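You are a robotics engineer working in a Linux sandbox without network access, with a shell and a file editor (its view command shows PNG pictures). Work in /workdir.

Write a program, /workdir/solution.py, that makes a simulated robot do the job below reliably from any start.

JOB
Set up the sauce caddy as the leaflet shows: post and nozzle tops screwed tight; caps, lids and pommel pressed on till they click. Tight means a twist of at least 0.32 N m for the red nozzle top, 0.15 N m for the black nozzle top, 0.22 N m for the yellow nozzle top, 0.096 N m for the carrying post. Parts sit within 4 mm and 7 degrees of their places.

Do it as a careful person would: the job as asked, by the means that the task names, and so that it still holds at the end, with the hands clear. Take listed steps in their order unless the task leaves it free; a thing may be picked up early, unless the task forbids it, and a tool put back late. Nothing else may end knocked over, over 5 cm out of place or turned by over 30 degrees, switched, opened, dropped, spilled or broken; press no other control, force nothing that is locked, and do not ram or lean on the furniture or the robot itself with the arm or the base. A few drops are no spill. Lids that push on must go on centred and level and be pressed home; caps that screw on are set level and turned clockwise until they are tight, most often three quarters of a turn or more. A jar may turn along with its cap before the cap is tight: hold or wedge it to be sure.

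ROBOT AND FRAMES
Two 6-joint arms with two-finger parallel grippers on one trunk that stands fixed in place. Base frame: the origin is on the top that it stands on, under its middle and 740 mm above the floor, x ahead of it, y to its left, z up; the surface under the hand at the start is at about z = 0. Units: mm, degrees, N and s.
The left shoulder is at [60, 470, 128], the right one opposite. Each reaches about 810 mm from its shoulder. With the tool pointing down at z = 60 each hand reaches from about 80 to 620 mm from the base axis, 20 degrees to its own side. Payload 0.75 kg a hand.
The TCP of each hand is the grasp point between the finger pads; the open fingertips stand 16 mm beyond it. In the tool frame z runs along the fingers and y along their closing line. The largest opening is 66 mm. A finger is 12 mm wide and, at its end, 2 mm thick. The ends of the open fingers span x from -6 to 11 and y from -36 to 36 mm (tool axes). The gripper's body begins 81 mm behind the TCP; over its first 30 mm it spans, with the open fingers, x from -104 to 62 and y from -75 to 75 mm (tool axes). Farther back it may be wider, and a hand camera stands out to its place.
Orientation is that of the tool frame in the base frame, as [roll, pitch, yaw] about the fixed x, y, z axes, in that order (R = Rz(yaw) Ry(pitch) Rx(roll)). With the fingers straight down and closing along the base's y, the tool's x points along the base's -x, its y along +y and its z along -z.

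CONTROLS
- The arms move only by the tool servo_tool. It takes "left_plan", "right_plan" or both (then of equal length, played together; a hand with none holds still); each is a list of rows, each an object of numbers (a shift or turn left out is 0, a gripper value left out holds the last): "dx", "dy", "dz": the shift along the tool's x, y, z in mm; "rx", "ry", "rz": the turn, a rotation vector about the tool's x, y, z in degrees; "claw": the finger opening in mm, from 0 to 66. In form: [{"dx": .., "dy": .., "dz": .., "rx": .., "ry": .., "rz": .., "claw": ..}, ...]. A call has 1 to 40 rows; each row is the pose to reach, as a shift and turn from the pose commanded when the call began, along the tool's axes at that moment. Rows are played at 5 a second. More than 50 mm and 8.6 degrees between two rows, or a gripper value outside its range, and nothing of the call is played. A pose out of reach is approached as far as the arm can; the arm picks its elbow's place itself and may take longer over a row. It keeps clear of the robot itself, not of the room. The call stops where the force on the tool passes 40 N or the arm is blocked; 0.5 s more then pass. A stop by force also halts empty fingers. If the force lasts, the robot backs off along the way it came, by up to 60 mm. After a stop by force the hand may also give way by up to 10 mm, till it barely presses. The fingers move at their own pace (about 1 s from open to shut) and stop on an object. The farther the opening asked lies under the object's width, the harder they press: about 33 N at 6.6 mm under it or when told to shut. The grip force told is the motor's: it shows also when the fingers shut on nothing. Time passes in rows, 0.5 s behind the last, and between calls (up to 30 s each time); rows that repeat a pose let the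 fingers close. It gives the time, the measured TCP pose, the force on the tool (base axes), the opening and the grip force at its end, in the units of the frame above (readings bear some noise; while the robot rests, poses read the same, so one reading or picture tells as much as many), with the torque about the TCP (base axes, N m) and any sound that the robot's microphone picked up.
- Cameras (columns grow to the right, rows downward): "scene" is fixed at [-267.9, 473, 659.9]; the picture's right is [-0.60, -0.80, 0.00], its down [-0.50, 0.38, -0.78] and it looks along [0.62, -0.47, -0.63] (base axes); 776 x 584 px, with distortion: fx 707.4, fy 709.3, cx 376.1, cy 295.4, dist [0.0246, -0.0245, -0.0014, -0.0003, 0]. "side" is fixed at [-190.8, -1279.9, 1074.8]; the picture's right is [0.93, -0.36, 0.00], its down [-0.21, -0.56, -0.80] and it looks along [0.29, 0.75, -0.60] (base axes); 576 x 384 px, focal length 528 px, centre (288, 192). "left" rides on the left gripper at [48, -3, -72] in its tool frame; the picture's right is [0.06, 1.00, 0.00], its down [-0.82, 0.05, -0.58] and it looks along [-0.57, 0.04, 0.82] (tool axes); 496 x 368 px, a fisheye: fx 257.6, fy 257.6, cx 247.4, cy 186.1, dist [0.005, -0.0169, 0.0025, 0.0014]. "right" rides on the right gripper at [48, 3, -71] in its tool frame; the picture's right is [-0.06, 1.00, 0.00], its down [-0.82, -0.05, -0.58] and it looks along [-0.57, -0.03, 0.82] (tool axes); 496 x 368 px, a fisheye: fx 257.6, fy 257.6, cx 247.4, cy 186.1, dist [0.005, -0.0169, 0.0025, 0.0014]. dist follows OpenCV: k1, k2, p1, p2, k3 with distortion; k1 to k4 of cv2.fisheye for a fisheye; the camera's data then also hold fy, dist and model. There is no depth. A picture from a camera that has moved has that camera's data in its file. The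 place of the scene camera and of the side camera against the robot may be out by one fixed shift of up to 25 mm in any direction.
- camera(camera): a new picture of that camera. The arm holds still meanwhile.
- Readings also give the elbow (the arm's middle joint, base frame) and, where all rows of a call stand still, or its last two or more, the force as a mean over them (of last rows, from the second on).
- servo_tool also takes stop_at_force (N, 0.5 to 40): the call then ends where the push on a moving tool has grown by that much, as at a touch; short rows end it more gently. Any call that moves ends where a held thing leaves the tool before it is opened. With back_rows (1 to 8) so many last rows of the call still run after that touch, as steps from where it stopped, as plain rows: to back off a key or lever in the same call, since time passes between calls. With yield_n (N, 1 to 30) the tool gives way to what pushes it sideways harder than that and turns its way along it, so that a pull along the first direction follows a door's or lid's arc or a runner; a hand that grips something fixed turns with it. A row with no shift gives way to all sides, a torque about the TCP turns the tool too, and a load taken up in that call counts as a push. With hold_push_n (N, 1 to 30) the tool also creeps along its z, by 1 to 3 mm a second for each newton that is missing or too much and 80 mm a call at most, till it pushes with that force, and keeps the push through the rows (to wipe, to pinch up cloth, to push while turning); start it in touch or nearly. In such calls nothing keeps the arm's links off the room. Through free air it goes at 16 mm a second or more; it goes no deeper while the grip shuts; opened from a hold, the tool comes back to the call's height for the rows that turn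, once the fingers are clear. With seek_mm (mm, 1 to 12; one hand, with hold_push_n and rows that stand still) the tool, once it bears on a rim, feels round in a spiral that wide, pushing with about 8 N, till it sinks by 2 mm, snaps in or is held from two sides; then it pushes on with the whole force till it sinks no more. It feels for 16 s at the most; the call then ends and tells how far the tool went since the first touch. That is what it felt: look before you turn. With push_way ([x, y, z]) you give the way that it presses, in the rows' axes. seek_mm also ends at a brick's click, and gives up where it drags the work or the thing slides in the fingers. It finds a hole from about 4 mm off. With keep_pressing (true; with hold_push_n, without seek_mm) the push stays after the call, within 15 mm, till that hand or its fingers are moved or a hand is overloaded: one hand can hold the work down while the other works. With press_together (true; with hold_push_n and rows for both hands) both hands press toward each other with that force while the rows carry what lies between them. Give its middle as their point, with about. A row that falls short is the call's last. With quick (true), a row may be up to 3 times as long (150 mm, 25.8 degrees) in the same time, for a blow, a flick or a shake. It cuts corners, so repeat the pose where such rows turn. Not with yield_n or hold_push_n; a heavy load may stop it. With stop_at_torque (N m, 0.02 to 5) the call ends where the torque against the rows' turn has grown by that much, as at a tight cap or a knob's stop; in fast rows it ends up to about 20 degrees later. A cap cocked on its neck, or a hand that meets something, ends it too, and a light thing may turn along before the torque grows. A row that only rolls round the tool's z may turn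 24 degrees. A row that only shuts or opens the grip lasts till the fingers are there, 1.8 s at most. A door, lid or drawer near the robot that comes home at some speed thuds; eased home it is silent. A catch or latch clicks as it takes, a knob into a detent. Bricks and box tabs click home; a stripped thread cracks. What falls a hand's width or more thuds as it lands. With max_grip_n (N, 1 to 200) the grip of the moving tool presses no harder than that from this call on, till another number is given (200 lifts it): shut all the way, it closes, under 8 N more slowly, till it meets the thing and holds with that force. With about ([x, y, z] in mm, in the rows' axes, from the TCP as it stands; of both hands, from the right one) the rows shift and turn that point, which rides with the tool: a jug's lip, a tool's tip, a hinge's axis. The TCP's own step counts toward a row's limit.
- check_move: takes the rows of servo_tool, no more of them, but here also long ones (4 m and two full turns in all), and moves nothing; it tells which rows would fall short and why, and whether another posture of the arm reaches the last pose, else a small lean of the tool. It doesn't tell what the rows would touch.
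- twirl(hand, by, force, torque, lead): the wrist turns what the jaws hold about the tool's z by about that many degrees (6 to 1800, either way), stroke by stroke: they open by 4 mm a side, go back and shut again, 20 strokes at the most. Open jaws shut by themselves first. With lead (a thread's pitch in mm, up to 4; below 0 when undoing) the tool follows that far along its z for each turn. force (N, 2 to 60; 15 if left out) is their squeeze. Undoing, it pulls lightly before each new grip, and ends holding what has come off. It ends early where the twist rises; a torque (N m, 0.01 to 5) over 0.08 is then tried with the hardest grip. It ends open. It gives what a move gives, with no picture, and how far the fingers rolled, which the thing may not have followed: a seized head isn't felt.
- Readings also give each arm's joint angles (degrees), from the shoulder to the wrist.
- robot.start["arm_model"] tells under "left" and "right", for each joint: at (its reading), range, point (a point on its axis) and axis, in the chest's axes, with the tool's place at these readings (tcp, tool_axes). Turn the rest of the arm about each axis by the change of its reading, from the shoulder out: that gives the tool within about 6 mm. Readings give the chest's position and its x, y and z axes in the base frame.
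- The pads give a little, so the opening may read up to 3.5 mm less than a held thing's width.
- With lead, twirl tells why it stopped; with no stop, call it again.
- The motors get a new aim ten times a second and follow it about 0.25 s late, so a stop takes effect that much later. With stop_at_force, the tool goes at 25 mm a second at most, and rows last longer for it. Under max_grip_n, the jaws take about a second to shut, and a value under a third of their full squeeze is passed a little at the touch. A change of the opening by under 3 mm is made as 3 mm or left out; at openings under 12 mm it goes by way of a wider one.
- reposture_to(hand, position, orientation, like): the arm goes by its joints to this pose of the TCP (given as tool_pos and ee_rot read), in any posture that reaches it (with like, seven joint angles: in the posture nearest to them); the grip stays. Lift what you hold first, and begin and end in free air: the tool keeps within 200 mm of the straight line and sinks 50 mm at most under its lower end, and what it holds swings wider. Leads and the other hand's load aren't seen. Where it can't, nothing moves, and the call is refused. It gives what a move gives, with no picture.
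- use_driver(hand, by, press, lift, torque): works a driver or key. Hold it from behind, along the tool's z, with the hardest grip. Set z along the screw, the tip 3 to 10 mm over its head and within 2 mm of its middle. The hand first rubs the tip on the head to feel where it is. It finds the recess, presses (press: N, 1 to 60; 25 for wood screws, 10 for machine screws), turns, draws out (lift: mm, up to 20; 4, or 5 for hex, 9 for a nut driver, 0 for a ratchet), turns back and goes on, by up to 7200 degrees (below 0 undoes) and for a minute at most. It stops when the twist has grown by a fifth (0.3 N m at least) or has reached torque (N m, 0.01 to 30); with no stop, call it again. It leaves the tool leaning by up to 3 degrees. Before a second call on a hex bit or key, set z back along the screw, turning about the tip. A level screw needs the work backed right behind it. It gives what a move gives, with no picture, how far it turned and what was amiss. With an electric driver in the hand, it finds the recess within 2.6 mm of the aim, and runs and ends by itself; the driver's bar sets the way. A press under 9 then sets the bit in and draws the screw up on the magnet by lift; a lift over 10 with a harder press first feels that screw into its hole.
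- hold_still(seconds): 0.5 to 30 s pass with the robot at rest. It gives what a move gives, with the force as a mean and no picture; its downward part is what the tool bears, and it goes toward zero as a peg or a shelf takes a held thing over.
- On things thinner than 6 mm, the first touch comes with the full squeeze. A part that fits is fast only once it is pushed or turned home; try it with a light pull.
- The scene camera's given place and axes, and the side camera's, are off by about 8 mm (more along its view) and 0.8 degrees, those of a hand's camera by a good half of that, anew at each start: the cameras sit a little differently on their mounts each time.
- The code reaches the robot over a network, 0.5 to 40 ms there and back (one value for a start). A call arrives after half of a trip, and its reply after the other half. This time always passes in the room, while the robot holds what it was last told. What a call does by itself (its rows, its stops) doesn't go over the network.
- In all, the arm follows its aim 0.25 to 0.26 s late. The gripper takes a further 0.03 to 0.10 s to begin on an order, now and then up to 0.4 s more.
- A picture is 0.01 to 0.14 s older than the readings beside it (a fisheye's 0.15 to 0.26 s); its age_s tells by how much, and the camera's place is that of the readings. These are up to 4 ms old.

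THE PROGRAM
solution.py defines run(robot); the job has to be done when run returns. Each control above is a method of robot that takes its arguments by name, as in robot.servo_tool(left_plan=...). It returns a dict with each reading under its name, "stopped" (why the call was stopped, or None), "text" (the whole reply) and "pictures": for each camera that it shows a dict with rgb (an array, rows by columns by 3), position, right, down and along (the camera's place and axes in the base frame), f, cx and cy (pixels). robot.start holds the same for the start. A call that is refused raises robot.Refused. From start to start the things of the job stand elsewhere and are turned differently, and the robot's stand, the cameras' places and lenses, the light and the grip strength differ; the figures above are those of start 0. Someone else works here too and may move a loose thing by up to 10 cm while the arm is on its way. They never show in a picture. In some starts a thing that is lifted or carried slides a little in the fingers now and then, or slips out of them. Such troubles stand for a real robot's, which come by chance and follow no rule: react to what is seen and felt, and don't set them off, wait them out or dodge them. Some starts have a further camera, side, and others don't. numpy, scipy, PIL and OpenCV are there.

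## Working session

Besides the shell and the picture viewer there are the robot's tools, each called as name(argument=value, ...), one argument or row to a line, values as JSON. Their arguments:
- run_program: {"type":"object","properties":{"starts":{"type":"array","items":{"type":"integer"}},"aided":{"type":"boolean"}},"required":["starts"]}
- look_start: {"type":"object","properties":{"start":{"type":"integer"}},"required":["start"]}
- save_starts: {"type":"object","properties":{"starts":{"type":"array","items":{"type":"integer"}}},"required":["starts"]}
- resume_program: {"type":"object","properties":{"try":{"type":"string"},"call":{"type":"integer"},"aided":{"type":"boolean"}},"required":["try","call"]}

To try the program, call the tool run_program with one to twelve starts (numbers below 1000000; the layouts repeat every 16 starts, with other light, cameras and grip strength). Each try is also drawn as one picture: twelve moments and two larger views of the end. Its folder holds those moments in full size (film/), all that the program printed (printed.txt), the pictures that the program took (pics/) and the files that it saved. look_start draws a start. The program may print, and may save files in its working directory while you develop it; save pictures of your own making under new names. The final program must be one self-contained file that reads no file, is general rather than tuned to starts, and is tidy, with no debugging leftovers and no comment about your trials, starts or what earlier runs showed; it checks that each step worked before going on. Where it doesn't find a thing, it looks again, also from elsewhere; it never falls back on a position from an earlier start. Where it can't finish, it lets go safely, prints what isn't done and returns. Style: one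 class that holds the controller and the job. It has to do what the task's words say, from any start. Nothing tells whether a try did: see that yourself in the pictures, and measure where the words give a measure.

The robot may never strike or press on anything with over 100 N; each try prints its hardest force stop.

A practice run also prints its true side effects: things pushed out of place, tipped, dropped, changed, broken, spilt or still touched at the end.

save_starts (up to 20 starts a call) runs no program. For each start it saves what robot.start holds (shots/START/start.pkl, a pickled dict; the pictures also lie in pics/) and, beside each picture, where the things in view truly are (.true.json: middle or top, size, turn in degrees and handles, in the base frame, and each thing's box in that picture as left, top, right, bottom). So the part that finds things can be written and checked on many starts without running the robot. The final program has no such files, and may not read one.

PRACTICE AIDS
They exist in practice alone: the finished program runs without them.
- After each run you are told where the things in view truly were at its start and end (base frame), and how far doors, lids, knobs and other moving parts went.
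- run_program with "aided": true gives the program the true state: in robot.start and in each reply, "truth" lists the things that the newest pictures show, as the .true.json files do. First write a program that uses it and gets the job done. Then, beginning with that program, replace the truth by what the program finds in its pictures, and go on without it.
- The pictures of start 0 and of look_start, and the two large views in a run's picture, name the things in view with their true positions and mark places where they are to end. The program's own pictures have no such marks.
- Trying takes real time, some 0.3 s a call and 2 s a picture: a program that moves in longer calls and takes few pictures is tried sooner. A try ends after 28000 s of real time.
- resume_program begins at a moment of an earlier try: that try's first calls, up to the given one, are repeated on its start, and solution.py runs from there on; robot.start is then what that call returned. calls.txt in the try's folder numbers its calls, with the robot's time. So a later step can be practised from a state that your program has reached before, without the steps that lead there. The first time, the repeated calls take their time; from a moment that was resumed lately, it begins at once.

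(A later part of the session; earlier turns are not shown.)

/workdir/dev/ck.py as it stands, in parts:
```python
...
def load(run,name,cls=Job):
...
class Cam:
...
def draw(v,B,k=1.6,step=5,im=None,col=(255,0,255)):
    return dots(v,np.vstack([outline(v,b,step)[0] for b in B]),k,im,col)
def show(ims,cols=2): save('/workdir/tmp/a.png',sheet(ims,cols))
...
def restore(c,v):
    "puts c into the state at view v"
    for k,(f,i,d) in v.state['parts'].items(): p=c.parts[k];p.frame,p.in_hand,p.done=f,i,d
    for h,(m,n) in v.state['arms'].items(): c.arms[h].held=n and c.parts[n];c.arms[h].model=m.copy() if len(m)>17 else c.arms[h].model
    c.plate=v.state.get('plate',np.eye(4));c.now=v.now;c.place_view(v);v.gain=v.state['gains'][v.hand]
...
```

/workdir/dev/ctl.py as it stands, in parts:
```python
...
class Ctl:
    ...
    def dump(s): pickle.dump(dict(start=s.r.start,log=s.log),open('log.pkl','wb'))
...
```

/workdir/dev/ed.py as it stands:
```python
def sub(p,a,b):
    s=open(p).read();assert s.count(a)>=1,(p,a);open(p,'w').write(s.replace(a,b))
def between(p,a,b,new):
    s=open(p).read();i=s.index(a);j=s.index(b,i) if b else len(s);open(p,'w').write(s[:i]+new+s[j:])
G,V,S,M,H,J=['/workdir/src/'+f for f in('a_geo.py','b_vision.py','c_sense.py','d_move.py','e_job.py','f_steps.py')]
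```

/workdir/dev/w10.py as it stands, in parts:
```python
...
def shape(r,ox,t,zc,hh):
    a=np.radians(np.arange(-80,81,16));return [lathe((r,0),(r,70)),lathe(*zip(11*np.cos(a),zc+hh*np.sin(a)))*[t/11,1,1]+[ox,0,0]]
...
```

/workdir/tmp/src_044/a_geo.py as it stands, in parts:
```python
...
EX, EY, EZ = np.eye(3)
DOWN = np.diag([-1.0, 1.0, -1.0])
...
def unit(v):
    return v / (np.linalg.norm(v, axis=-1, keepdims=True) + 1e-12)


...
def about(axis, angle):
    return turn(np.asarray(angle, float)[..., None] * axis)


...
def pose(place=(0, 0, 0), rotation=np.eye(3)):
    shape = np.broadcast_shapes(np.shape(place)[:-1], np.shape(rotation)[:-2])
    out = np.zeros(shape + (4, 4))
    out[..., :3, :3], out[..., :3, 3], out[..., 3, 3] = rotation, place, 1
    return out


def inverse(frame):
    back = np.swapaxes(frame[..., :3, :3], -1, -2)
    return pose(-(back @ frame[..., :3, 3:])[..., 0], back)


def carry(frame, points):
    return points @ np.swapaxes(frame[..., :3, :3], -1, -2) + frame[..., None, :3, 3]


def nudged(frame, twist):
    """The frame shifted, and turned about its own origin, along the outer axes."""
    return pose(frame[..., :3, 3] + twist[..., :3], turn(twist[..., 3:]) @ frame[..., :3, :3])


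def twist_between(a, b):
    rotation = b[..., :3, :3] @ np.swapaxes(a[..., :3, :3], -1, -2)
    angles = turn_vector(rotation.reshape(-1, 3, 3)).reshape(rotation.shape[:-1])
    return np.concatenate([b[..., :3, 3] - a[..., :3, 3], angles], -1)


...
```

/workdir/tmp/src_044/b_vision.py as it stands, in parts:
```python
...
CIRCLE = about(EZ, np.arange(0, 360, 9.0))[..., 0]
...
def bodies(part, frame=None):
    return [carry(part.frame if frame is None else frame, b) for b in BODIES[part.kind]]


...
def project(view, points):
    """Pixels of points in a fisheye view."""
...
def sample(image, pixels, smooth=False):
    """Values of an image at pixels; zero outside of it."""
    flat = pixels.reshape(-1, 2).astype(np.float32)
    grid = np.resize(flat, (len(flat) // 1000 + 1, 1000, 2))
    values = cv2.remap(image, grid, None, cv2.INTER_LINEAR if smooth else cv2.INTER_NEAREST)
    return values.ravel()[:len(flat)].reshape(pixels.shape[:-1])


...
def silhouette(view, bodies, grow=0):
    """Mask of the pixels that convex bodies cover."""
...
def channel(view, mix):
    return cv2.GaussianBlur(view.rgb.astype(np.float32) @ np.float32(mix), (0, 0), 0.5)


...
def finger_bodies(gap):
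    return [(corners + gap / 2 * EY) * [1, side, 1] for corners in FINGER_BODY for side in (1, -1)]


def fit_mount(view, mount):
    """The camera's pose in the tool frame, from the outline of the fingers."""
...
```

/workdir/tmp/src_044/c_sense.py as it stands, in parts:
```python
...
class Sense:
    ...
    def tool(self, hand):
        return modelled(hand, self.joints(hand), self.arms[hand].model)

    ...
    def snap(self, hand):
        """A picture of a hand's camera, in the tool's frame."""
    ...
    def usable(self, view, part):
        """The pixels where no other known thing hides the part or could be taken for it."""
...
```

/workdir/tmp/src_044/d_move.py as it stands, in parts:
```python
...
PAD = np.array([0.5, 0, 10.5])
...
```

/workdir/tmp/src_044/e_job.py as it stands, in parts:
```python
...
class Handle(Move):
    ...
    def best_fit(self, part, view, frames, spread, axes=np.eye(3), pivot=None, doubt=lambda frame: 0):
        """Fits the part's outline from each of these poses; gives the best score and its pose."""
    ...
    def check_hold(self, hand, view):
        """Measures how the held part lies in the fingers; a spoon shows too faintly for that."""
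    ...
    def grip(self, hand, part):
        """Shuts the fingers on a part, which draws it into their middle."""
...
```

View /workdir/runs/044_start60/film.png

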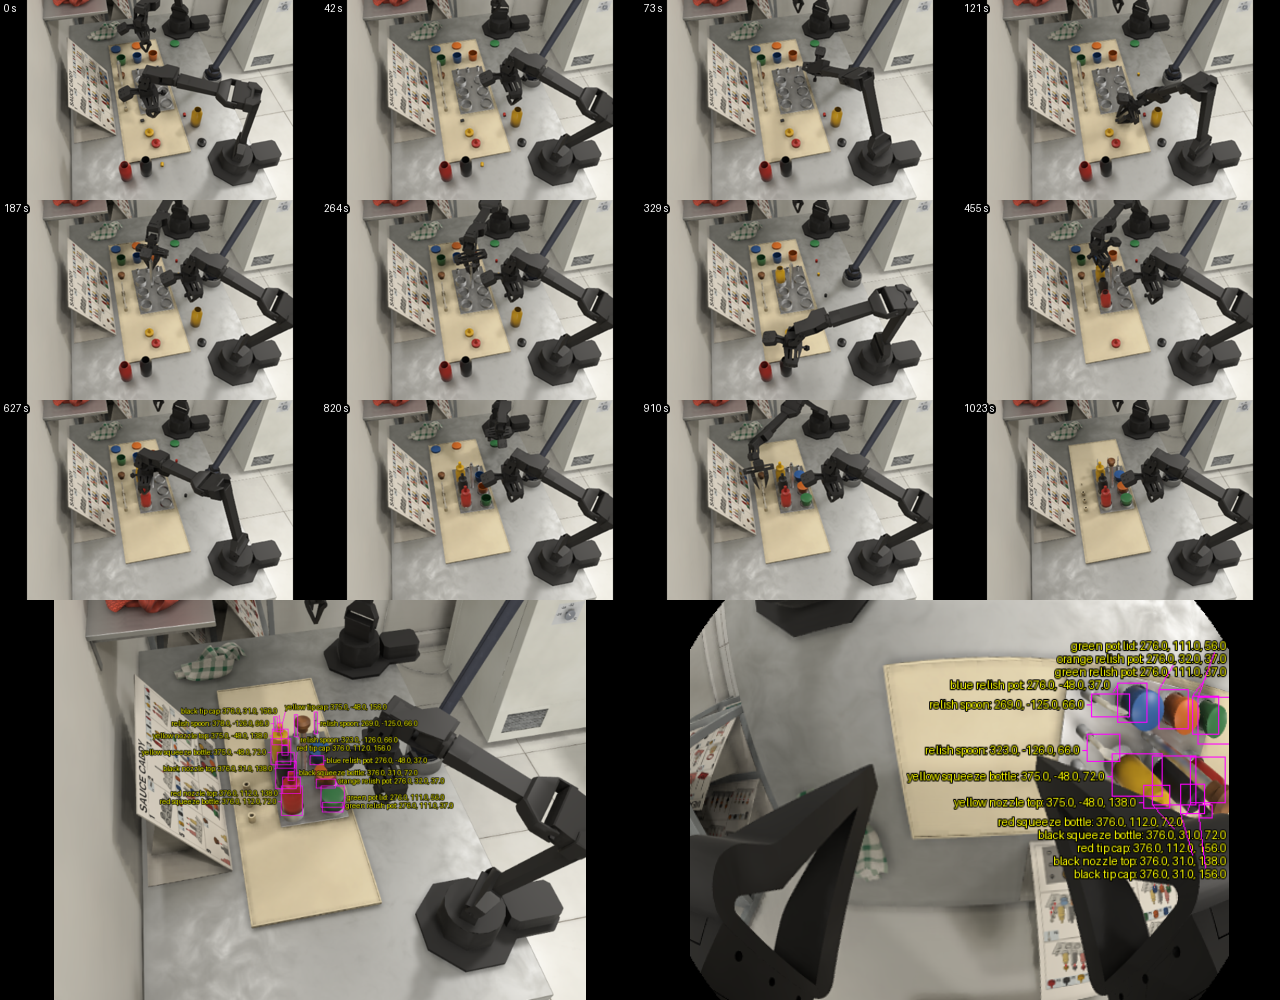

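```bash
cd /workdir/dev; export OMP_NUM_THREADS=1 OPENBLAS_NUM_THREADS=1
cat > raw.py <<'E'
"views from a run without a log (tool frame only)"
from ck import *
import json
from PIL import Image
def rawview(f,gap):
    j=json.load(open(f[:-4]+'.json'));v=SimpleNamespace(rgb=np.array(Image.open(f).convert('RGB')),gap=gap,masks={},focus=np.array([j['f'],j['fy']]),centre=np.array([j['cx'],j['cy']]),lens=np.append(np.flip(j['dist']),1),gain=np.ones(3))
    v.told=pose(j['position'],Rotation.from_matrix(np.array([j['right'],j['down'],j['along']]).T).as_matrix());return v
TOLD={'right':pose((48,3,-71),Rotation.from_matrix(np.array([[-.06,1,0],[-.82,-.05,-.58],[-.57,-.03,.82]]).T).as_matrix()),'left':pose((48,-3,-72),Rotation.from_matrix(np.array([[.06,1,0],[-.82,.05,-.58],[-.57,.04,.82]]).T).as_matrix())}
def rawmount(run,h):
    fs=sorted(glob.glob(f'/workdir/runs/{run}/pics/0[0-3][0-9]_{h}.png'))[1:5];m=TOLD[h]
    return nudged(m,np.median([twist_between(m,fit_mount(rawview(f,66),m)) for f in fs],0))
def held(run,n,h,gap,mount):
    v=rawview(f'/workdir/runs/{run}/pics/{n:03d}_{h}.png',gap);v.camera=mount;v.hand=h;v.n=n
    rows,columns=np.indices(v.rgb.shape[:2]);rim=np.hypot(columns-v.centre[0],rows-v.centre[1])>262;rim[:2]=rim[-2:]=rim[:,:2]=rim[:,-2:]=True
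    v.free=np.uint8(~rim&(silhouette(v,finger_bodies(gap),2)==0))
    v.tool=pose((0,0,150),DOWN);v.camera=v.tool@mount;return v
E
cat > t81.py <<'E'
"collect held-post views"
from raw import *
out=[];m=rawmount('044_start51','right');nom=inverse(pose(108*EZ,DOWN)@pose(-PAD))
for run,n in [('044_start51',n) for n in(161,172,183,193,201)]+[('045_start51',161)]:
    out.append((f'{run[:3]}_51:{n}',held(run,n,'right',16.5,m),nom))
for run in ['043_start%d'%k for k in range(33,45)]+['042_start46','042_start48','039_start27','039_start30']:
    c=load(run,'end');D=pickle.load(open(f'/workdir/runs/{run}/log.pkl','rb'));c.robot=Cam();k=0
    for e in D['log']:
        if e['name']=='camera' and e['state']['arms'][e['k']['camera']][1]=='post' and k<4:
            c.robot.r=e['r'];c.now=e['last'];v=c.snap(e['k']['camera']);v.state=e['state'];v.now=e['last'];restore(c,v);k+=1
            v=SimpleNamespace(**{a:b for a,b in vars(v).items() if a not in('state','now')})
            out.append((f'{run[:3]}_{run[9:]}:{e["n"]}',v,c.parts['post'].in_hand))
pickle.dump(out,open('../tmp/posts.pkl','wb'));print(len(out))
E
python t81.py
cat > t82.py <<'E'
from ck import *
def post_top(view, pads):
    """The pose of the held post that best explains the circles and sides of its top end."""
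    x, y, z = np.mgrid[-36:36.1:0.8, -3:3.1:1.5, 12:64:0.8].reshape(3, -1)
    tops = np.stack([x, y, -z], -1)[(abs(x) < 0.9 * z) & (np.hypot(x, z) < 66)]
    axes = unit(tops)
    across = unit(np.cross(axes, (inverse(pads) @ view.camera)[:3, 3] - tops + 1e-3))
    frames = pads @ pose(tops - 158 * axes, np.stack([np.cross(across, axes), across, axes], -1))
    light = cv2.GaussianBlur(np.log(channel(view, np.ones(3) / 3) + 15), (0, 0), 1.0)
    sides = CIRCLE[[10, 30]]
    pairs = [(9, 158, CIRCLE[::2]), (4.3, 171, CIRCLE[::4])] + [(9, h, sides) for h in (150, 140, 130)] + [(4.7, h, sides) for h in (163, 167)]
    inner, outer = (sample(light, project(view, carry(frames, np.vstack([(r + k) * way + h * EZ for r, h, way in pairs]))), True) for k in (-0.7, 0.7))
    step = abs(inner - outer) * (np.minimum(inner, outer) > 0)
    scores = (step / (step + 0.15)).mean(1)
    return scores, frames
if __name__=='__main__':
  c=load('043_start33','end');p=c.parts['post'];ims=[]
  for q in c.parts.values(): q.frame=None
  for name,v,old in pickle.load(open('../tmp/posts.pkl','rb')):
    pads=v.tool@pose(PAD);t=time.time();S,F=post_top(v,pads);t=time.time()-t;f=F[S.argmax()]
    c.arms[v.hand].held=p;p.in_hand=old;s=c.check_hold(v.hand,v);g=v.tool@p.in_hand
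    top=lambda f:carry(inverse(pads)@f,158*EZ[None])[0]
    far=np.linalg.norm(carry(F,158*EZ[None])[:,0]-carry(f,158*EZ[None])[0],axis=1)>5
    print(f'{name:12} top {S.max():.2f} ({S[far].max():.2f})',top(f),f'fit {s:.2f}',top(g),'foot diff',(f-g)[:3,3]@pads[:3,:3],f'{t:.1f}s')
    if len(ims)<12: ims.append(draw(v,bodies(p,f),1.6,3)[60:,200:600])
  show(ims,4)
E
python t82.py
```

```text
42
044_51:161   top 0.68 (0.67) [ 21.6   1.5 -40.8] fit 0.22 [  0.   0. -50.] foot diff [-52.3  -3.6  -9.2] 0.2s
044_51:172   top 0.67 (0.63) [ 16.    0.  -31.2] fit 0.13 [  0.   0. -50.] foot diff [-56.1   0.    1.4] 0.1s
044_51:183   top 0.64 (0.63) [ 16.8   0.  -41.6] fit 0.15 [  0.   0. -50.] foot diff [-42.4   0.   -3.1] 0.1s
044_51:193   top 0.69 (0.62) [ 14.4  -1.5 -48.8] fit 0.18 [  0.   0. -50.] foot diff [-30.3   3.2  -5.3] 0.1s
044_51:201   top 0.69 (0.62) [ 14.4   0.  -49.6] fit 0.15 [  0.   0. -50.] foot diff [-29.7   0.   -5.9] 0.1s
045_51:161   top 0.57 (0.56) [ 10.4   3.  -44. ] fit 0.39 [ -5.4  -0.3 -49.7] foot diff [-37.2  -7.5   2. ] 0.1s
043_33:133   top 0.60 (0.58) [ 15.2   3.  -56. ] fit 0.69 [ -1.9   0.3 -53.1] foot diff [-26.2  -4.6  -8.6] 0.1s
043_33:138   top 0.60 (0.57) [ 12.8   3.  -49.6] fit 0.69 [ -1.6   0.5 -54.1] foot diff [-28.3  -5.   -0.7] 0.1s
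043_34:145   top 0.62 (0.59) [ 20.    1.5 -57.6] fit 0.68 [  1.6   0.2 -51.8] foot diff [-32.4  -2.  -14.6] 0.1s
043_34:153   top 0.63 (0.60) [ 19.2   1.5 -53.6] fit 0.69 [  1.5   0.2 -52. ] foot diff [-35.   -2.3 -10.9] 0.1s
043_34:159   top 0.62 (0.61) [ 15.2   3.  -52. ] fit 0.67 [  1.    0.3 -51.8] foot diff [-31.4  -5.2  -6.8] 0.1s
043_34:169   top 0.61 (0.61) [ 19.2   1.5 -55.2] fit 0.64 [  1.6   0.3 -51.7] foot diff [-34.8  -2.  -12.3] 0.1s
043_35:121   top 0.61 (0.59) [ 12.    3.  -47.2] fit 0.69 [  1.6   0.1 -51.3] foot diff [-27.8  -6.7  -1.1] 0.1s
043_35:128   top 0.59 (0.58) [ 12.   3. -48.] fit 0.79 [ -0.2   0.2 -53.4] foot diff [-29.8  -6.3   0.5] 0.1s
043_36:131   top 0.61 (0.60) [ 12.8   3.  -47.2] fit 0.55 [  2.1   0.1 -46.6] foot diff [-31.2  -5.6  -6.4] 0.1s
043_36:139   top 0.63 (0.62) [ 14.4   1.5 -56.8] fit 0.57 [  1.9   0.1 -46.4] foot diff [-27.9  -1.1 -15.3] 0.1s
043_37:83    top 0.56 (0.55) [ 11.2   1.5 -47.2] fit 0.54 [ -0.1   0.3 -46.4] foot diff [-22.8  -2.5  -5.2] 0.1s
043_37:93    top 0.56 (0.56) [ 15.2  -1.5 -54.4] fit 0.54 [ -0.6   0.1 -46.3] foot diff [-24.8   3.5 -14. ] 0.1s
043_38:117   top 0.63 (0.61) [ 14.4  -1.5 -54.4] fit 0.64 [-13.   -0.3 -48.1] foot diff [-49.1   2.7  -7.5] 0.1s
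043_38:127   top 0.62 (0.60) [ 15.2   1.5 -56.8] fit 0.63 [-13.1  -0.4 -48.1] foot diff [-48.6  -2.6  -9.9] 0.1s
043_38:132   top 0.64 (0.62) [ 16.    1.5 -58.4] fit 0.55 [-12.3  -0.1 -49.1] foot diff [-51.2  -2.5 -10.3] 0.1s
043_39:64    top 0.60 (0.58) [ 12.8   1.5 -51.2] fit 0.62 [ -1.3   0.3 -51.9] foot diff [-27.7  -2.4  -4.1] 0.1s
043_39:71    top 0.59 (0.57) [ 12.    1.5 -51.2] fit 0.61 [ -0.1   0.5 -52.6] foot diff [-27.4  -2.   -2.8] 0.1s
043_40:104   top 0.63 (0.62) [ 20.8   0.  -62.4] fit 0.49 [ -2.5   0.2 -54.3] foot diff [-31.   -0.6 -16.2] 0.1s
043_40:111   top 0.65 (0.64) [ 15.2   1.5 -55.2] fit 0.49 [ -2.4   0.2 -54.3] foot diff [-31.6  -2.5  -6.5] 0.1s
043_41:108   top 0.65 (0.60) [ 17.6  -0.  -59.2] fit 0.70 [-11.7  -0.1 -50.8] foot diff [-51.2  -0.1 -10.9] 0.1s
043_41:116   top 0.64 (0.59) [ 17.6  -0.  -59.2] fit 0.64 [-11.1  -0.1 -51. ] foot diff [-50.6  -0.1 -10.9] 0.1s
043_41:122   top 0.66 (0.60) [ 17.6  -0.  -59.2] fit 0.81 [-10.5  -0.1 -51.6] foot diff [-51.7   0.  -10.3] 0.1s
043_42:145   top 0.57 (0.57) [ 13.6   1.5 -48. ] fit 0.73 [  0.6  -0.1 -48.1] foot diff [-29.7  -3.9  -6. ] 0.1s
043_42:151   top 0.59 (0.59) [  4.8   0.  -51.2] fit 0.64 [  0.8  -0.2 -47.9] foot diff [-9.9  0.1 -4. ] 0.1s
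043_43:104   top 0.65 (0.62) [ 16.8  -1.5 -60.8] fit 0.69 [-12.8  -0.1 -53.3] foot diff [-45.8   1.9  -9.7] 0.1s
043_43:114   top 0.65 (0.62) [ 16.8  -1.5 -60.8] fit 0.69 [-11.9  -0.1 -53.7] foot diff [-47.2   2.3  -9.2] 0.1s
043_44:106   top 0.63 (0.61) [ 14.4   0.  -52. ] fit 0.60 [ -9.   0. -48.] foot diff [-54.9  -0.2  -5.5] 0.1s
043_44:111   top 0.61 (0.60) [ 14.4   0.  -51.2] fit 0.66 [ -8.4   0.1 -48. ] foot diff [-55.1  -0.1  -5.1] 0.1s
042_46:91    top 0.63 (0.61) [ 16.8   1.5 -54.4] fit 0.60 [-10.7  -0.2 -48.9] foot diff [-54.9  -2.5  -8.5] 0.1s
042_46:98    top 0.62 (0.60) [ 17.6   1.5 -56. ] fit 0.65 [-10.7  -0.3 -49. ] foot diff [-55.7  -2.4  -9.9] 0.1s
042_46:105   top 0.65 (0.62) [ 15.2  -1.5 -55.2] fit 0.72 [-10.9  -0.2 -49.2] foot diff [-56.    2.2  -6.5] 0.1s
042_48:112   top 0.59 (0.58) [ 17.6   1.5 -49.6] fit 0.70 [  1.    0.1 -49. ] foot diff [-37.6  -3.   -9.7] 0.1s
042_48:122   top 0.60 (0.57) [ 16.8   1.5 -48.8] fit 0.69 [  1.8   0.  -49.2] foot diff [-37.3  -2.5  -8.3] 0.1s
039_27:83    top 0.65 (0.65) [ 16.   -1.5 -58.4] fit 0.66 [-11.6   0.5 -50. ] foot diff [-50.    3.   -9.9] 0.1s
039_27:107   top 0.67 (0.64) [  8.8  -0.  -54.4] fit 0.69 [-12.4   0.2 -50.4] foot diff [-45.6   0.5  -0.5] 0.1s
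039_30:106   top 0.66 (0.61) [ 16.8   0.  -56. ] fit 0.69 [ -9.8  -0.6 -50.5] foot diff [-53.8  -0.6  -8.2] 0.1s
```

```bash
cd /workdir/dev; export OMP_NUM_THREADS=1 OPENBLAS_NUM_THREADS=1
python - <<'E'
from ck import *
P=pickle.load(open('../tmp/posts.pkl','rb'));ims=[];seen=set()
for name,v,old in P:
    k=name.split(':')[0]
    if k in seen and '51' not in k: continue
    seen.add(k);im=v.rgb[90:,160:340].copy()
    g=np.uint8(np.clip(70*np.log(channel(v,np.ones(3)/3)+15)-150,0,255));e=cv2.Canny(cv2.GaussianBlur(g,(0,0),1.2),12,30,L2gradient=True)[90:,160:340]
    im2=im.copy();im2[e>0]=(255,0,255);cv2.putText(im,name,(2,12),0,.45,(255,255,0),1);ims.append(np.hstack([im,im2]))
show(ims[:20],5)
E
```

```text
(no output)
```

View /workdir/tmp/a.png

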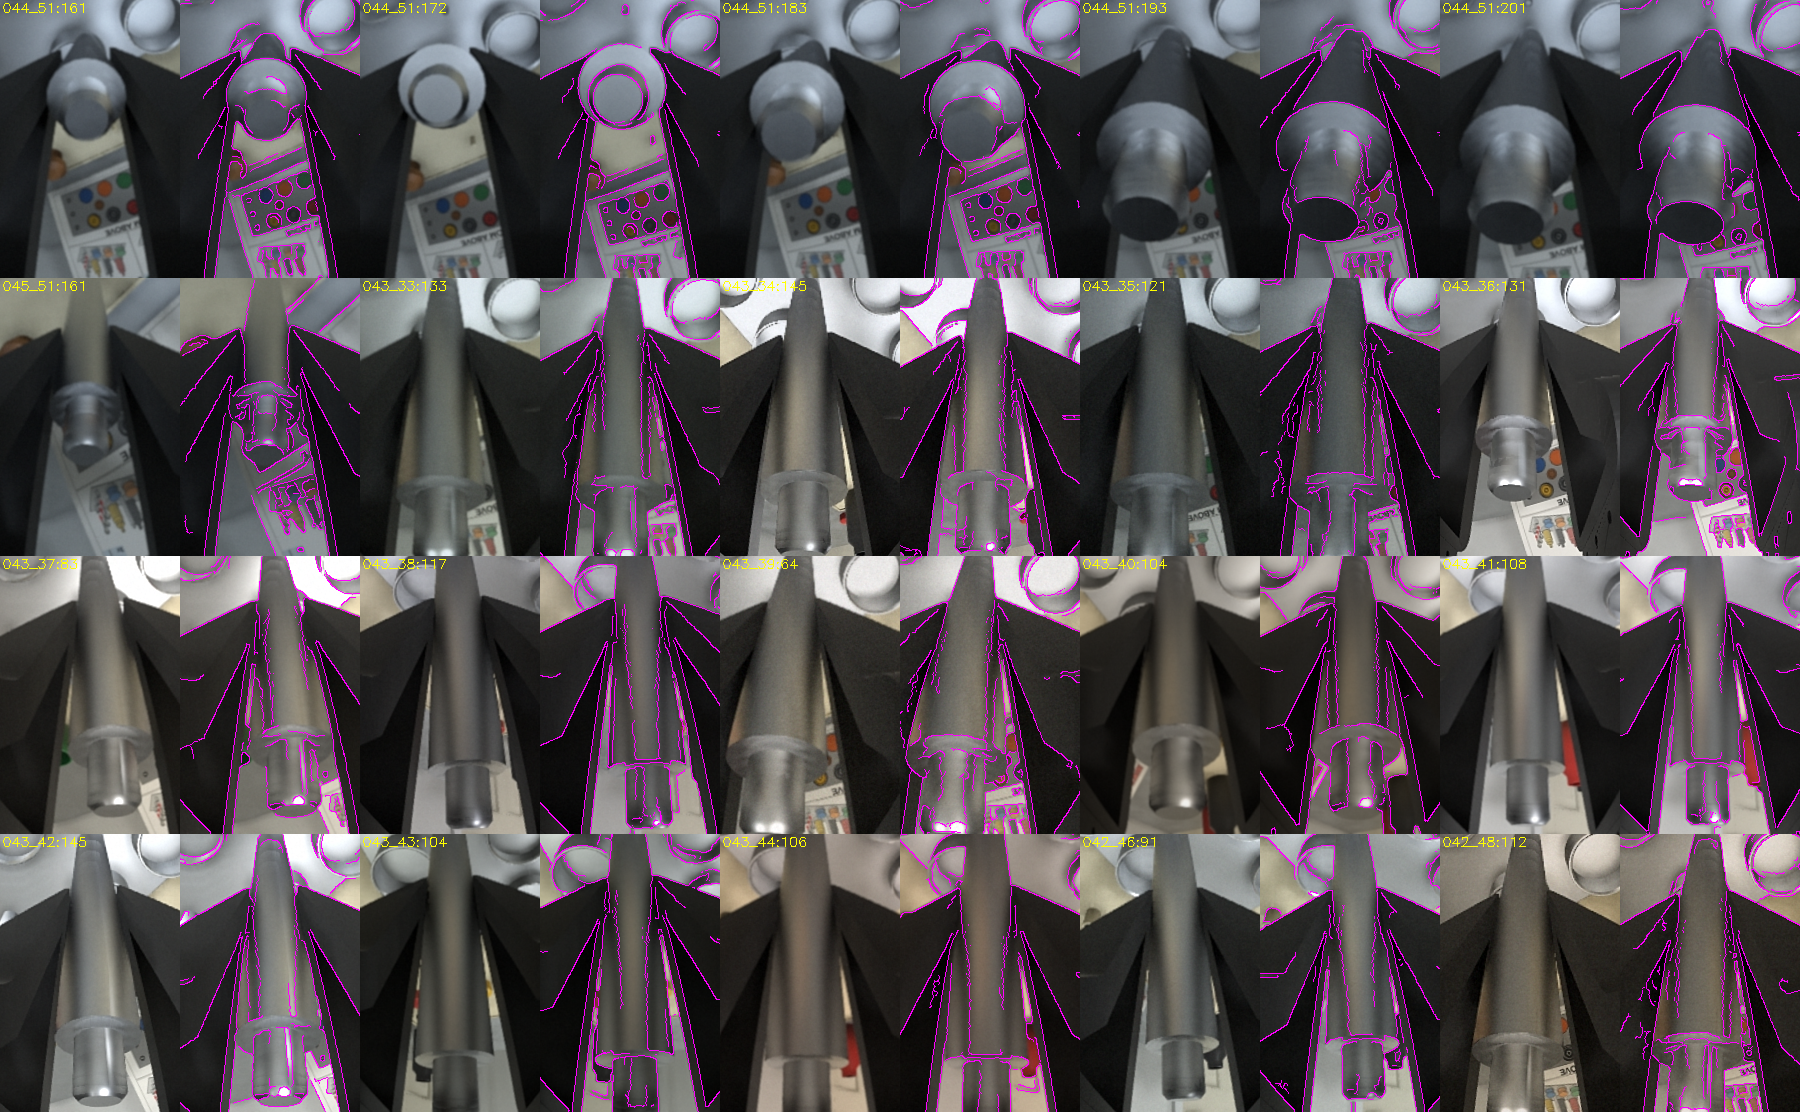

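```bash
cd /workdir/dev; export OMP_NUM_THREADS=1 OPENBLAS_NUM_THREADS=1
python - <<'E'
from ed import *
between('t82.py','def post_top','if __name__','''import os
PAR=eval(os.environ.get('PAR','{}'))
def post_top(view, pads):
    """The pose of the held post that best explains the circles and sides of its top end."""
    st=PAR.get('st',0.7)
    x, y, z = np.mgrid[-36:36.1:st, -1.6:1.7:0.8, 12:64:st].reshape(3, -1)
    tops = np.stack([x, y, -z], -1)[(abs(x) < 0.9 * z) & (np.hypot(x, z) < 64)]
    axes = unit(tops)
    across = unit(np.cross(axes, (inverse(pads) @ view.camera)[:3, 3] - tops + 1e-3))
    frames = pads @ pose(tops - 158 * axes, np.stack([np.cross(across, axes), across, axes], -1))
    light = cv2.GaussianBlur(np.log(channel(view, np.ones(3) / 3) + 15), (0, 0), PAR.get('s',1.0))
    slope = (cv2.Sobel(light, -1, 1, 0) + 1j * cv2.Sobel(light, -1, 0, 1)) / 8
    field = slope ** 2 / (abs(slope) ** 2 + PAR.get('e',0.015) ** 2)
    arc=CIRCLE[np.r_[-12:13:1]];sides=CIRCLE[[10,30]]
    P=[9*arc+158*EZ,4.2*CIRCLE[::3]+171*EZ]+[9*sides+h*EZ for h in PAR.get('sh',(154,148))]+[4.7*sides+h*EZ for h in (161,164,167)]
    T=[np.cross(EZ,arc),np.cross(EZ,CIRCLE[::3])]+[np.tile(EZ,(2,1))]*(len(P)-2)
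    P,T=np.vstack(P),np.vstack(T)
    pixels=project(view,carry(frames,P));n=unit(project(view,carry(frames,P+.1*T))-pixels)@[1,1j]
    seen=sample(np.float32(field.real),pixels,True)+1j*sample(np.float32(field.imag),pixels,True)
    return -(seen*np.conj(n)**2).real.mean(1), frames
''')
E
python t82.py
```

```text
044_51:161   top 0.51 (0.46) [ 10.2   0.8 -28.1] fit 0.22 [  0.   0. -50.] foot diff [-43.7  -3.4  12.4] 0.3s
044_51:172   top 0.77 (0.55) [ 14.4   0.  -29.5] fit 0.13 [  0.   0. -50.] foot diff [-54.9   0.    4.5] 0.2s
044_51:183   top 0.55 (0.43) [ 14.4  -0.8 -37.2] fit 0.15 [  0.   0. -50.] foot diff [-42.6   2.4   2.1] 0.2s
044_51:193   top 0.63 (0.45) [ 15.1  -0.8 -49.8] fit 0.18 [  0.   0. -50.] foot diff [-30.7   1.6  -6.6] 0.2s
044_51:201   top 0.58 (0.49) [ 14.4  -0.8 -49.8] fit 0.15 [  0.   0. -50.] foot diff [-29.5   1.6  -6. ] 0.2s
045_51:161   top 0.56 (0.55) [  1.1   0.  -29.5] fit 0.39 [ -5.4  -0.3 -49.7] foot diff [-16.1  -0.1  21. ] 0.2s
043_33:133   top 0.42 (0.41) [ 12.3   0.  -45.6] fit 0.69 [ -1.9   0.3 -53.1] foot diff [-28.9   0.5   2.1] 0.3s
043_33:138   top 0.41 (0.39) [  6.7   1.6 -35.1] fit 0.69 [ -1.6   0.5 -54.1] foot diff [-24.6  -4.2  16.1] 0.2s
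043_34:145   top 0.38 (0.36) [  3.2  -0.  -54.7] fit 0.68 [  1.6   0.2 -51.8] foot diff [-6.6  0.4 -3.1] 0.2s
043_34:153   top 0.46 (0.37) [  1.8  -0.  -54. ] fit 0.69 [  1.5   0.2 -52. ] foot diff [-4.4  0.4 -2.1] 0.2s
043_34:159   top 0.37 (0.37) [  6.7   0.8 -33. ] fit 0.67 [  1.    0.3 -51.8] foot diff [-27.1  -2.4  15.6] 0.2s
043_34:169   top 0.40 (0.36) [  7.4   0.8 -32.3] fit 0.64 [  1.6   0.3 -51.7] foot diff [-30.   -2.5  15.4] 0.2s
043_35:121   top 0.42 (0.38) [  3.9   0.  -34.4] fit 0.69 [  1.6   0.1 -51.3] foot diff [-14.9  -0.   15.9] 0.2s
043_35:128   top 0.41 (0.37) [  7.4   1.6 -37.9] fit 0.79 [ -0.2   0.2 -53.4] foot diff [-26.4  -4.7  12.5] 0.3s
043_36:131   top 0.57 (0.41) [  1.1   0.  -49.1] fit 0.55 [  2.1   0.1 -46.6] foot diff [-5.2  1.1 -2.5] 0.2s
043_36:139   top 0.60 (0.45) [  1.8   0.8 -49.8] fit 0.57 [  1.9   0.1 -46.4] foot diff [-7.4 -0.3 -3.5] 0.2s
043_37:83    top 0.50 (0.40) [ -1.7   0.8 -49.8] fit 0.54 [ -0.1   0.3 -46.4] foot diff [ 6.2 -0.8 -3.5] 0.2s
043_37:93    top 0.47 (0.39) [ -4.5   0.8 -48.4] fit 0.54 [ -0.6   0.1 -46.3] foot diff [12.7 -1.  -2.8] 0.2s
043_38:117   top 0.50 (0.39) [-11.5   0.  -50.5] fit 0.64 [-13.   -0.3 -48.1] foot diff [ 0.5  0.  -2.2] 0.2s
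043_38:127   top 0.52 (0.39) [-12.2  -0.  -49.8] fit 0.63 [-13.1  -0.4 -48.1] foot diff [ 2.4 -0.  -2. ] 0.2s
043_38:132   top 0.60 (0.38) [-12.9  -0.  -49.8] fit 0.55 [-12.3  -0.1 -49.1] foot diff [ 1.2 -0.1 -1.1] 0.2s
043_39:64    top 0.42 (0.41) [  9.5   1.6 -37.9] fit 0.62 [ -1.3   0.3 -51.9] foot diff [-31.   -4.3   9.1] 0.2s
043_39:71    top 0.42 (0.41) [  7.4   0.8 -34.4] fit 0.61 [ -0.1   0.5 -52.6] foot diff [-29.2  -1.8  14.6] 0.2s
043_40:104   top 0.53 (0.45) [  4.6   0.  -58.2] fit 0.49 [ -2.5   0.2 -54.3] foot diff [-9.7 -0.6 -4.4] 0.2s
043_40:111   top 0.61 (0.47) [  1.8  -0.  -57.5] fit 0.49 [ -2.4   0.2 -54.3] foot diff [-8.   0.1 -3.1] 0.2s
043_41:108   top 0.49 (0.35) [ -8.7   0.  -52.6] fit 0.70 [-11.7  -0.1 -50.8] foot diff [-6.7 -0.1  0.1] 0.2s
043_41:116   top 0.49 (0.37) [ -8.7  -0.  -52.6] fit 0.64 [-11.1  -0.1 -51. ] foot diff [-6.1 -0.1  0.1] 0.2s
043_41:122   top 0.58 (0.41) [-10.8  -0.  -51.9] fit 0.81 [-10.5  -0.1 -51.6] foot diff [-2.9  0.   0.2] 0.2s
043_42:145   top 0.46 (0.40) [ -1.7   0.  -49.8] fit 0.73 [  0.6  -0.1 -48.1] foot diff [ 3.4 -0.6 -1.8] 0.2s
043_42:151   top 0.47 (0.46) [  2.5   0.  -53.3] fit 0.64 [  0.8  -0.2 -47.9] foot diff [-4.9  0.1 -5.6] 0.2s
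043_43:104   top 0.47 (0.40) [-12.2  -0.8 -54. ] fit 0.69 [-12.8  -0.1 -53.3] foot diff [ 2.1  1.1 -1.1] 0.2s
043_43:114   top 0.48 (0.39) [-12.9   0.  -54. ] fit 0.69 [-11.9  -0.1 -53.7] foot diff [ 1.9  0.  -1. ] 0.2s
043_44:106   top 0.45 (0.43) [ -8.    0.  -50.5] fit 0.60 [ -9.   0. -48.] foot diff [-10.4  -0.2  -0.2] 0.2s
043_44:111   top 0.43 (0.41) [-20.6  -0.  -42.1] fit 0.66 [ -8.4   0.1 -48. ] foot diff [22.1 -0.1 -6.2] 0.2s
042_46:91    top 0.52 (0.43) [ -8.    0.8 -49.8] fit 0.60 [-10.7  -0.2 -48.9] foot diff [-8.  -1.6  1.2] 0.2s
042_46:98    top 0.52 (0.38) [ -8.    0.  -50.5] fit 0.65 [-10.7  -0.3 -49. ] foot diff [-9.2  0.2  0.9] 0.2s
042_46:105   top 0.69 (0.38) [-10.8   0.  -49.1] fit 0.72 [-10.9  -0.2 -49.2] foot diff [-6.1 -0.4  1.6] 0.2s
042_48:112   top 0.44 (0.42) [  6.7   0.8 -35.1] fit 0.70 [  1.    0.1 -49. ] foot diff [-25.3  -2.8  11.1] 0.2s
042_48:122   top 0.45 (0.44) [ 11.6   0.8 -39.3] fit 0.69 [  1.8   0.  -49.2] foot diff [-35.8  -1.7   3.4] 0.2s
039_27:83    top 0.60 (0.49) [ -8.7  -0.  -51.2] fit 0.66 [-11.6   0.5 -50. ] foot diff [-6.5  0.6  0.7] 0.2s
039_27:107   top 0.71 (0.41) [-12.9  -0.  -49.8] fit 0.69 [-12.4   0.2 -50.4] foot diff [-2.4  0.5  1.1] 0.2s
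039_30:106   top 0.44 (0.42) [ -6.6  -0.8 -52.6] fit 0.69 [ -9.8  -0.6 -50.5] foot diff [-12.1   1.    0.6] 0.2s
```

```bash
cd /workdir; cat > dev/sheetrun.py <<'E'
import cv2,numpy as np,glob,sys
run,a,b=sys.argv[1],int(sys.argv[2]),int(sys.argv[3]);k=float(sys.argv[4]) if len(sys.argv)>4 else .48
num=lambda f:int(f.split('/')[-1].split('_')[0])
fs=sorted((f for f in glob.glob(f'/workdir/runs/{run}/pics/*.png') if a<=num(f)<=b),key=num);ims=[];cols=int(1920/(496*k))
for f in fs:
    im=cv2.resize(cv2.imread(f),(int(496*k),int(368*k)),interpolation=cv2.INTER_AREA);cv2.putText(im,f.split('/')[-1][:5],(5,18),0,.55,(0,255,255),2);ims.append(im)
while len(ims)%cols: ims.append(0*ims[0])
cv2.imwrite('/workdir/tmp/a.png',np.vstack([np.hstack(ims[i:i+cols]) for i in range(0,len(ims),cols)]))
E
python dev/sheetrun.py 044_start55 36 215
```

```text
(no output)
```

View /workdir/tmp/a.png

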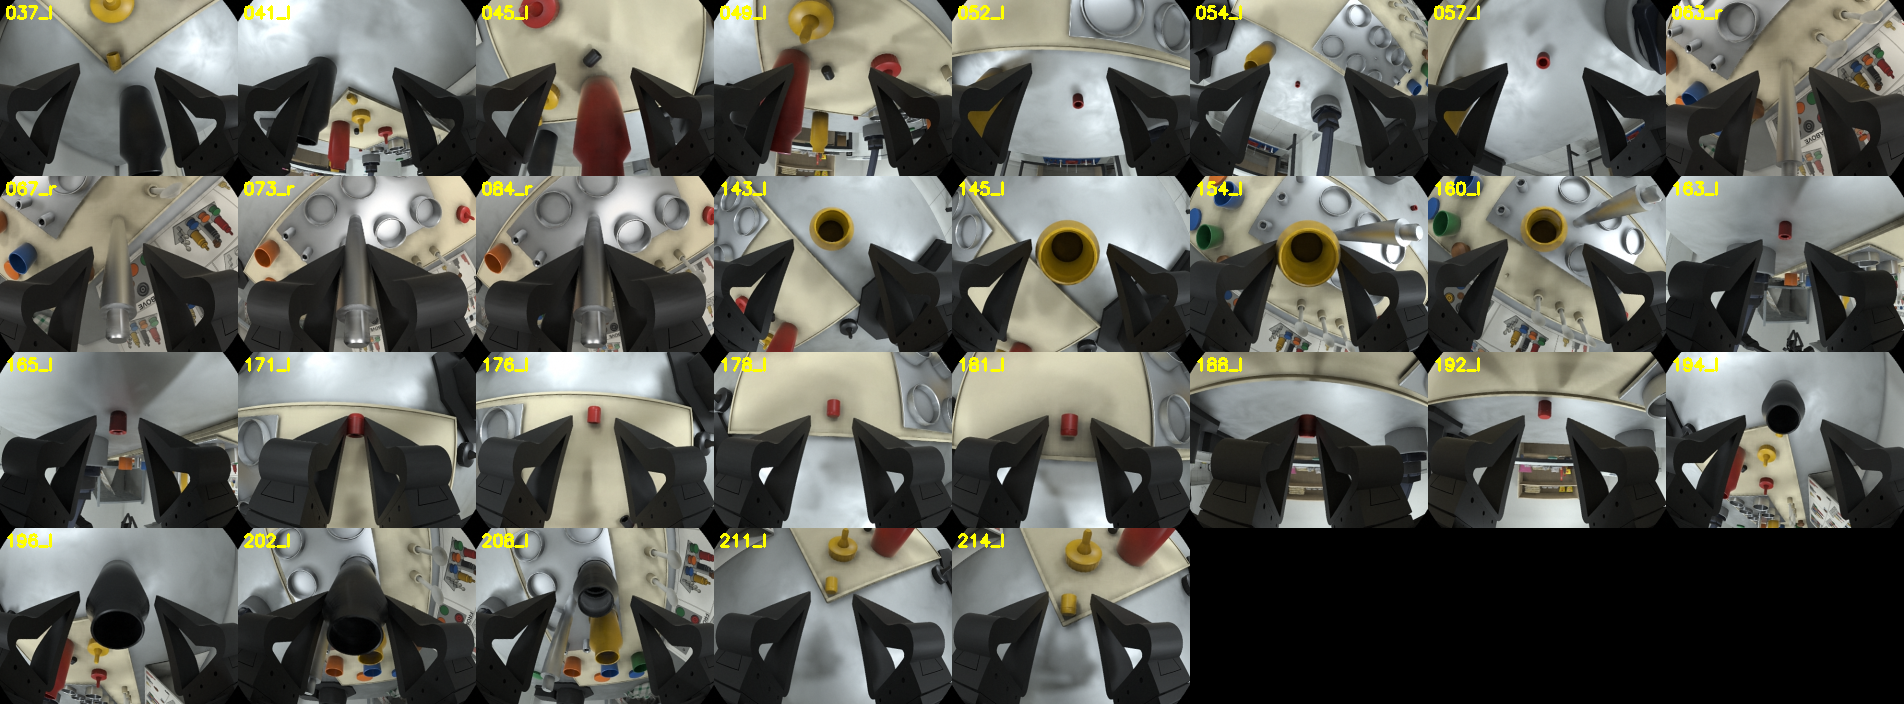

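```bash
cd /workdir; python dev/sheetrun.py 044_start55 211 262 .62
```

```text
(no output)
```

View /workdir/tmp/a.png

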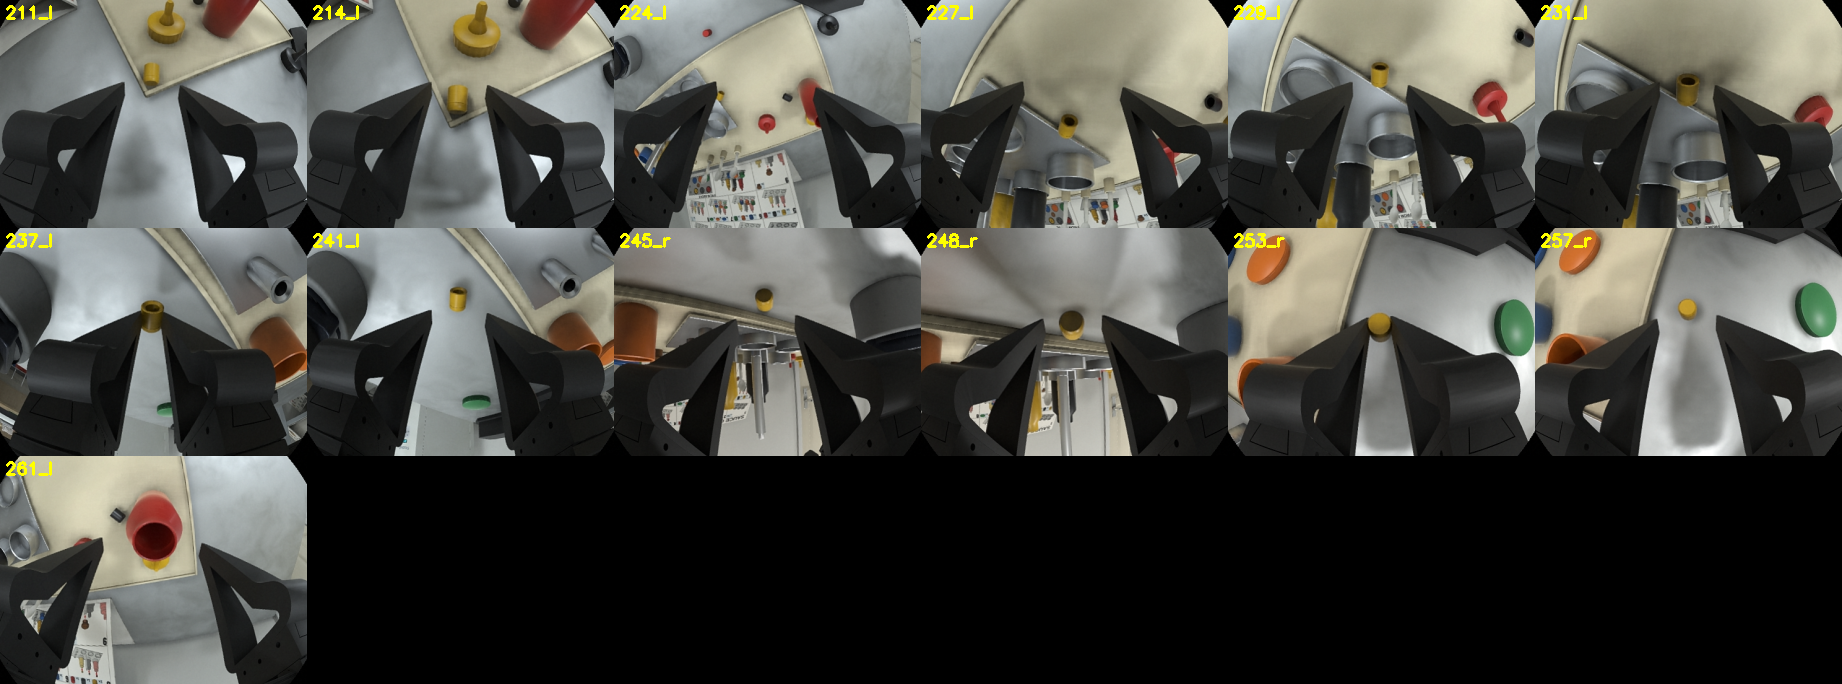

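```bash
cd /workdir/dev; export OMP_NUM_THREADS=1 OPENBLAS_NUM_THREADS=1
cat > t83.py <<'E'
from ck import *
c=load('043_start33','end');p=c.parts['post'];ims=[]
for q in c.parts.values(): q.frame=None
P=pickle.load(open('../tmp/posts.pkl','rb'))
for name,v,old in P[:6]+P[6::5]:
    pads=v.tool@pose(PAD);c.arms[v.hand].held=p;p.in_hand=old;grip=pose(-PAD)@old;t=time.time();R=[]
    us=c.usable(v,p)
    for down in range(-4,33,4):
        for tilt in range(-30,31,3):
            f=pads@pose(rotation=about(EY,tilt))@pose(down*grip[:3,2]*-1)@grip
            s,f=c.best_fit(p,v,[f],[.6,.3,.6,.3,.5,.1],pads[:3,:3],np.array([0,0,inverse(grip)[2,3]+down]));R.append((s,down,tilt,f))
    R.sort(key=lambda r:-r[0]);top=lambda f:carry(inverse(pads)@f,158*EZ[None])[0]
    print(name,'%.1fs'%(time.time()-t),' | '.join(f'{s:.2f} {d} {t} {top(f)[[0,2]]}' for s,d,t,f in R[:5]),flush=True)
    ims.append(draw(v,bodies(p,R[0][3]),1.6,3)[60:,200:600])
show(ims[:8],4)
E
python t83.py
```

```text
044_51:161 1.7s 0.48 28 -15 [  5.2 -21.7] | 0.47 -4 -18 [ 17.  -51.4] | 0.42 24 -18 [  7.8 -25. ] | 0.41 20 -18 [  9.8 -28.4] | 0.40 4 -24 [ 18.8 -41.9]
044_51:172 1.7s 0.93 16 -27 [ 15.2 -30.4] | 0.91 16 -24 [ 15.3 -30.7] | 0.62 20 -27 [ 13.6 -26.6] | 0.55 20 -24 [ 12.2 -27.4] | 0.50 24 -27 [ 12.2 -23.3]
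044_51:183 1.7s 0.54 12 -21 [ 13.5 -35.6] | 0.43 16 -15 [  8.7 -32.9] | 0.40 8 -21 [ 15.2 -39.2] | 0.38 12 -15 [  9.9 -36.7] | 0.37 12 -18 [ 11.9 -36. ]
044_51:193 1.7s 0.53 20 -18 [  9.2 -28.9] | 0.52 28 -18 [  7.  -20.9] | 0.48 16 -18 [ 10.6 -32. ] | 0.47 24 -18 [  8.1 -24.8] | 0.45 32 -18 [  5.9 -17. ]
044_51:201 1.7s 0.46 -4 -15 [ 14.2 -52.3] | 0.45 -4 -18 [ 17.2 -51.1] | 0.44 0 -15 [ 13.2 -48.3] | 0.40 16 -15 [  8.8 -33. ] | 0.38 20 -15 [  7.8 -29. ]
045_51:161 1.7s 0.55 20 -3 [  2.2 -30.7] | 0.42 20 0 [  0.5 -29.7] | 0.39 8 0 [  0.2 -41.5] | 0.39 28 0 [  0.  -22.1] | 0.39 0 0 [ -0.2 -50. ]
043_33:133 1.7s 0.69 0 0 [ -1.7 -53.1] | 0.64 -4 -3 [  1.2 -56.6] | 0.62 0 -3 [  1.9 -53. ] | 0.61 20 0 [ -1.5 -32.4] | 0.59 28 0 [ -1.4 -24.7]
043_34:169 1.7s 0.77 -4 0 [  2.9 -55.5] | 0.65 28 0 [  2.1 -23.9] | 0.64 -4 3 [ -0.2 -55.5] | 0.64 0 3 [ -0.2 -51.6] | 0.64 0 0 [  3.  -51.6]
043_37:83 1.7s 0.74 -4 -3 [  0.7 -50.6] | 0.72 -4 0 [  0.3 -50.7] | 0.56 28 -3 [  0.8 -18.3] | 0.56 24 -3 [  0.5 -22.5] | 0.55 20 -3 [  0.7 -26.2]
043_39:64 1.8s 0.64 16 0 [  1.3 -36.1] | 0.63 -4 0 [  1.2 -55.4] | 0.61 0 0 [  1.3 -52. ] | 0.57 12 0 [  1.4 -40.3] | 0.55 -4 3 [ -1.9 -56. ]
043_41:116 1.8s 0.69 0 -3 [ -7.4 -52.5] | 0.64 0 0 [-11.1 -51. ] | 0.59 4 -3 [ -7.2 -47.8] | 0.58 4 0 [ -9.9 -47.2] | 0.58 16 -3 [ -5.  -35.8]
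043_43:114 1.9s 0.68 0 0 [-11.7 -53.7] | 0.68 -4 0 [-12.4 -57.2] | 0.66 -4 -3 [-11.1 -57.4] | 0.63 0 -3 [-10.4 -53.9] | 0.62 -4 3 [-15.2 -56.5]
042_46:105 1.8s 0.72 0 0 [-10.1 -49.4] | 0.70 0 3 [-11.4 -49. ] | 0.69 0 -3 [ -7.8 -50.1] | 0.68 4 0 [ -9.4 -45.5] | 0.61 8 0 [ -8.1 -41.9]
039_30:106 1.8s 0.70 -4 -3 [ -7.7 -54. ] | 0.68 0 0 [ -9.5 -50.2] | 0.65 0 -3 [ -6.9 -50.8] | 0.63 4 0 [ -8.6 -46.4] | 0.62 -4 0 [ -9.8 -53.5]
```

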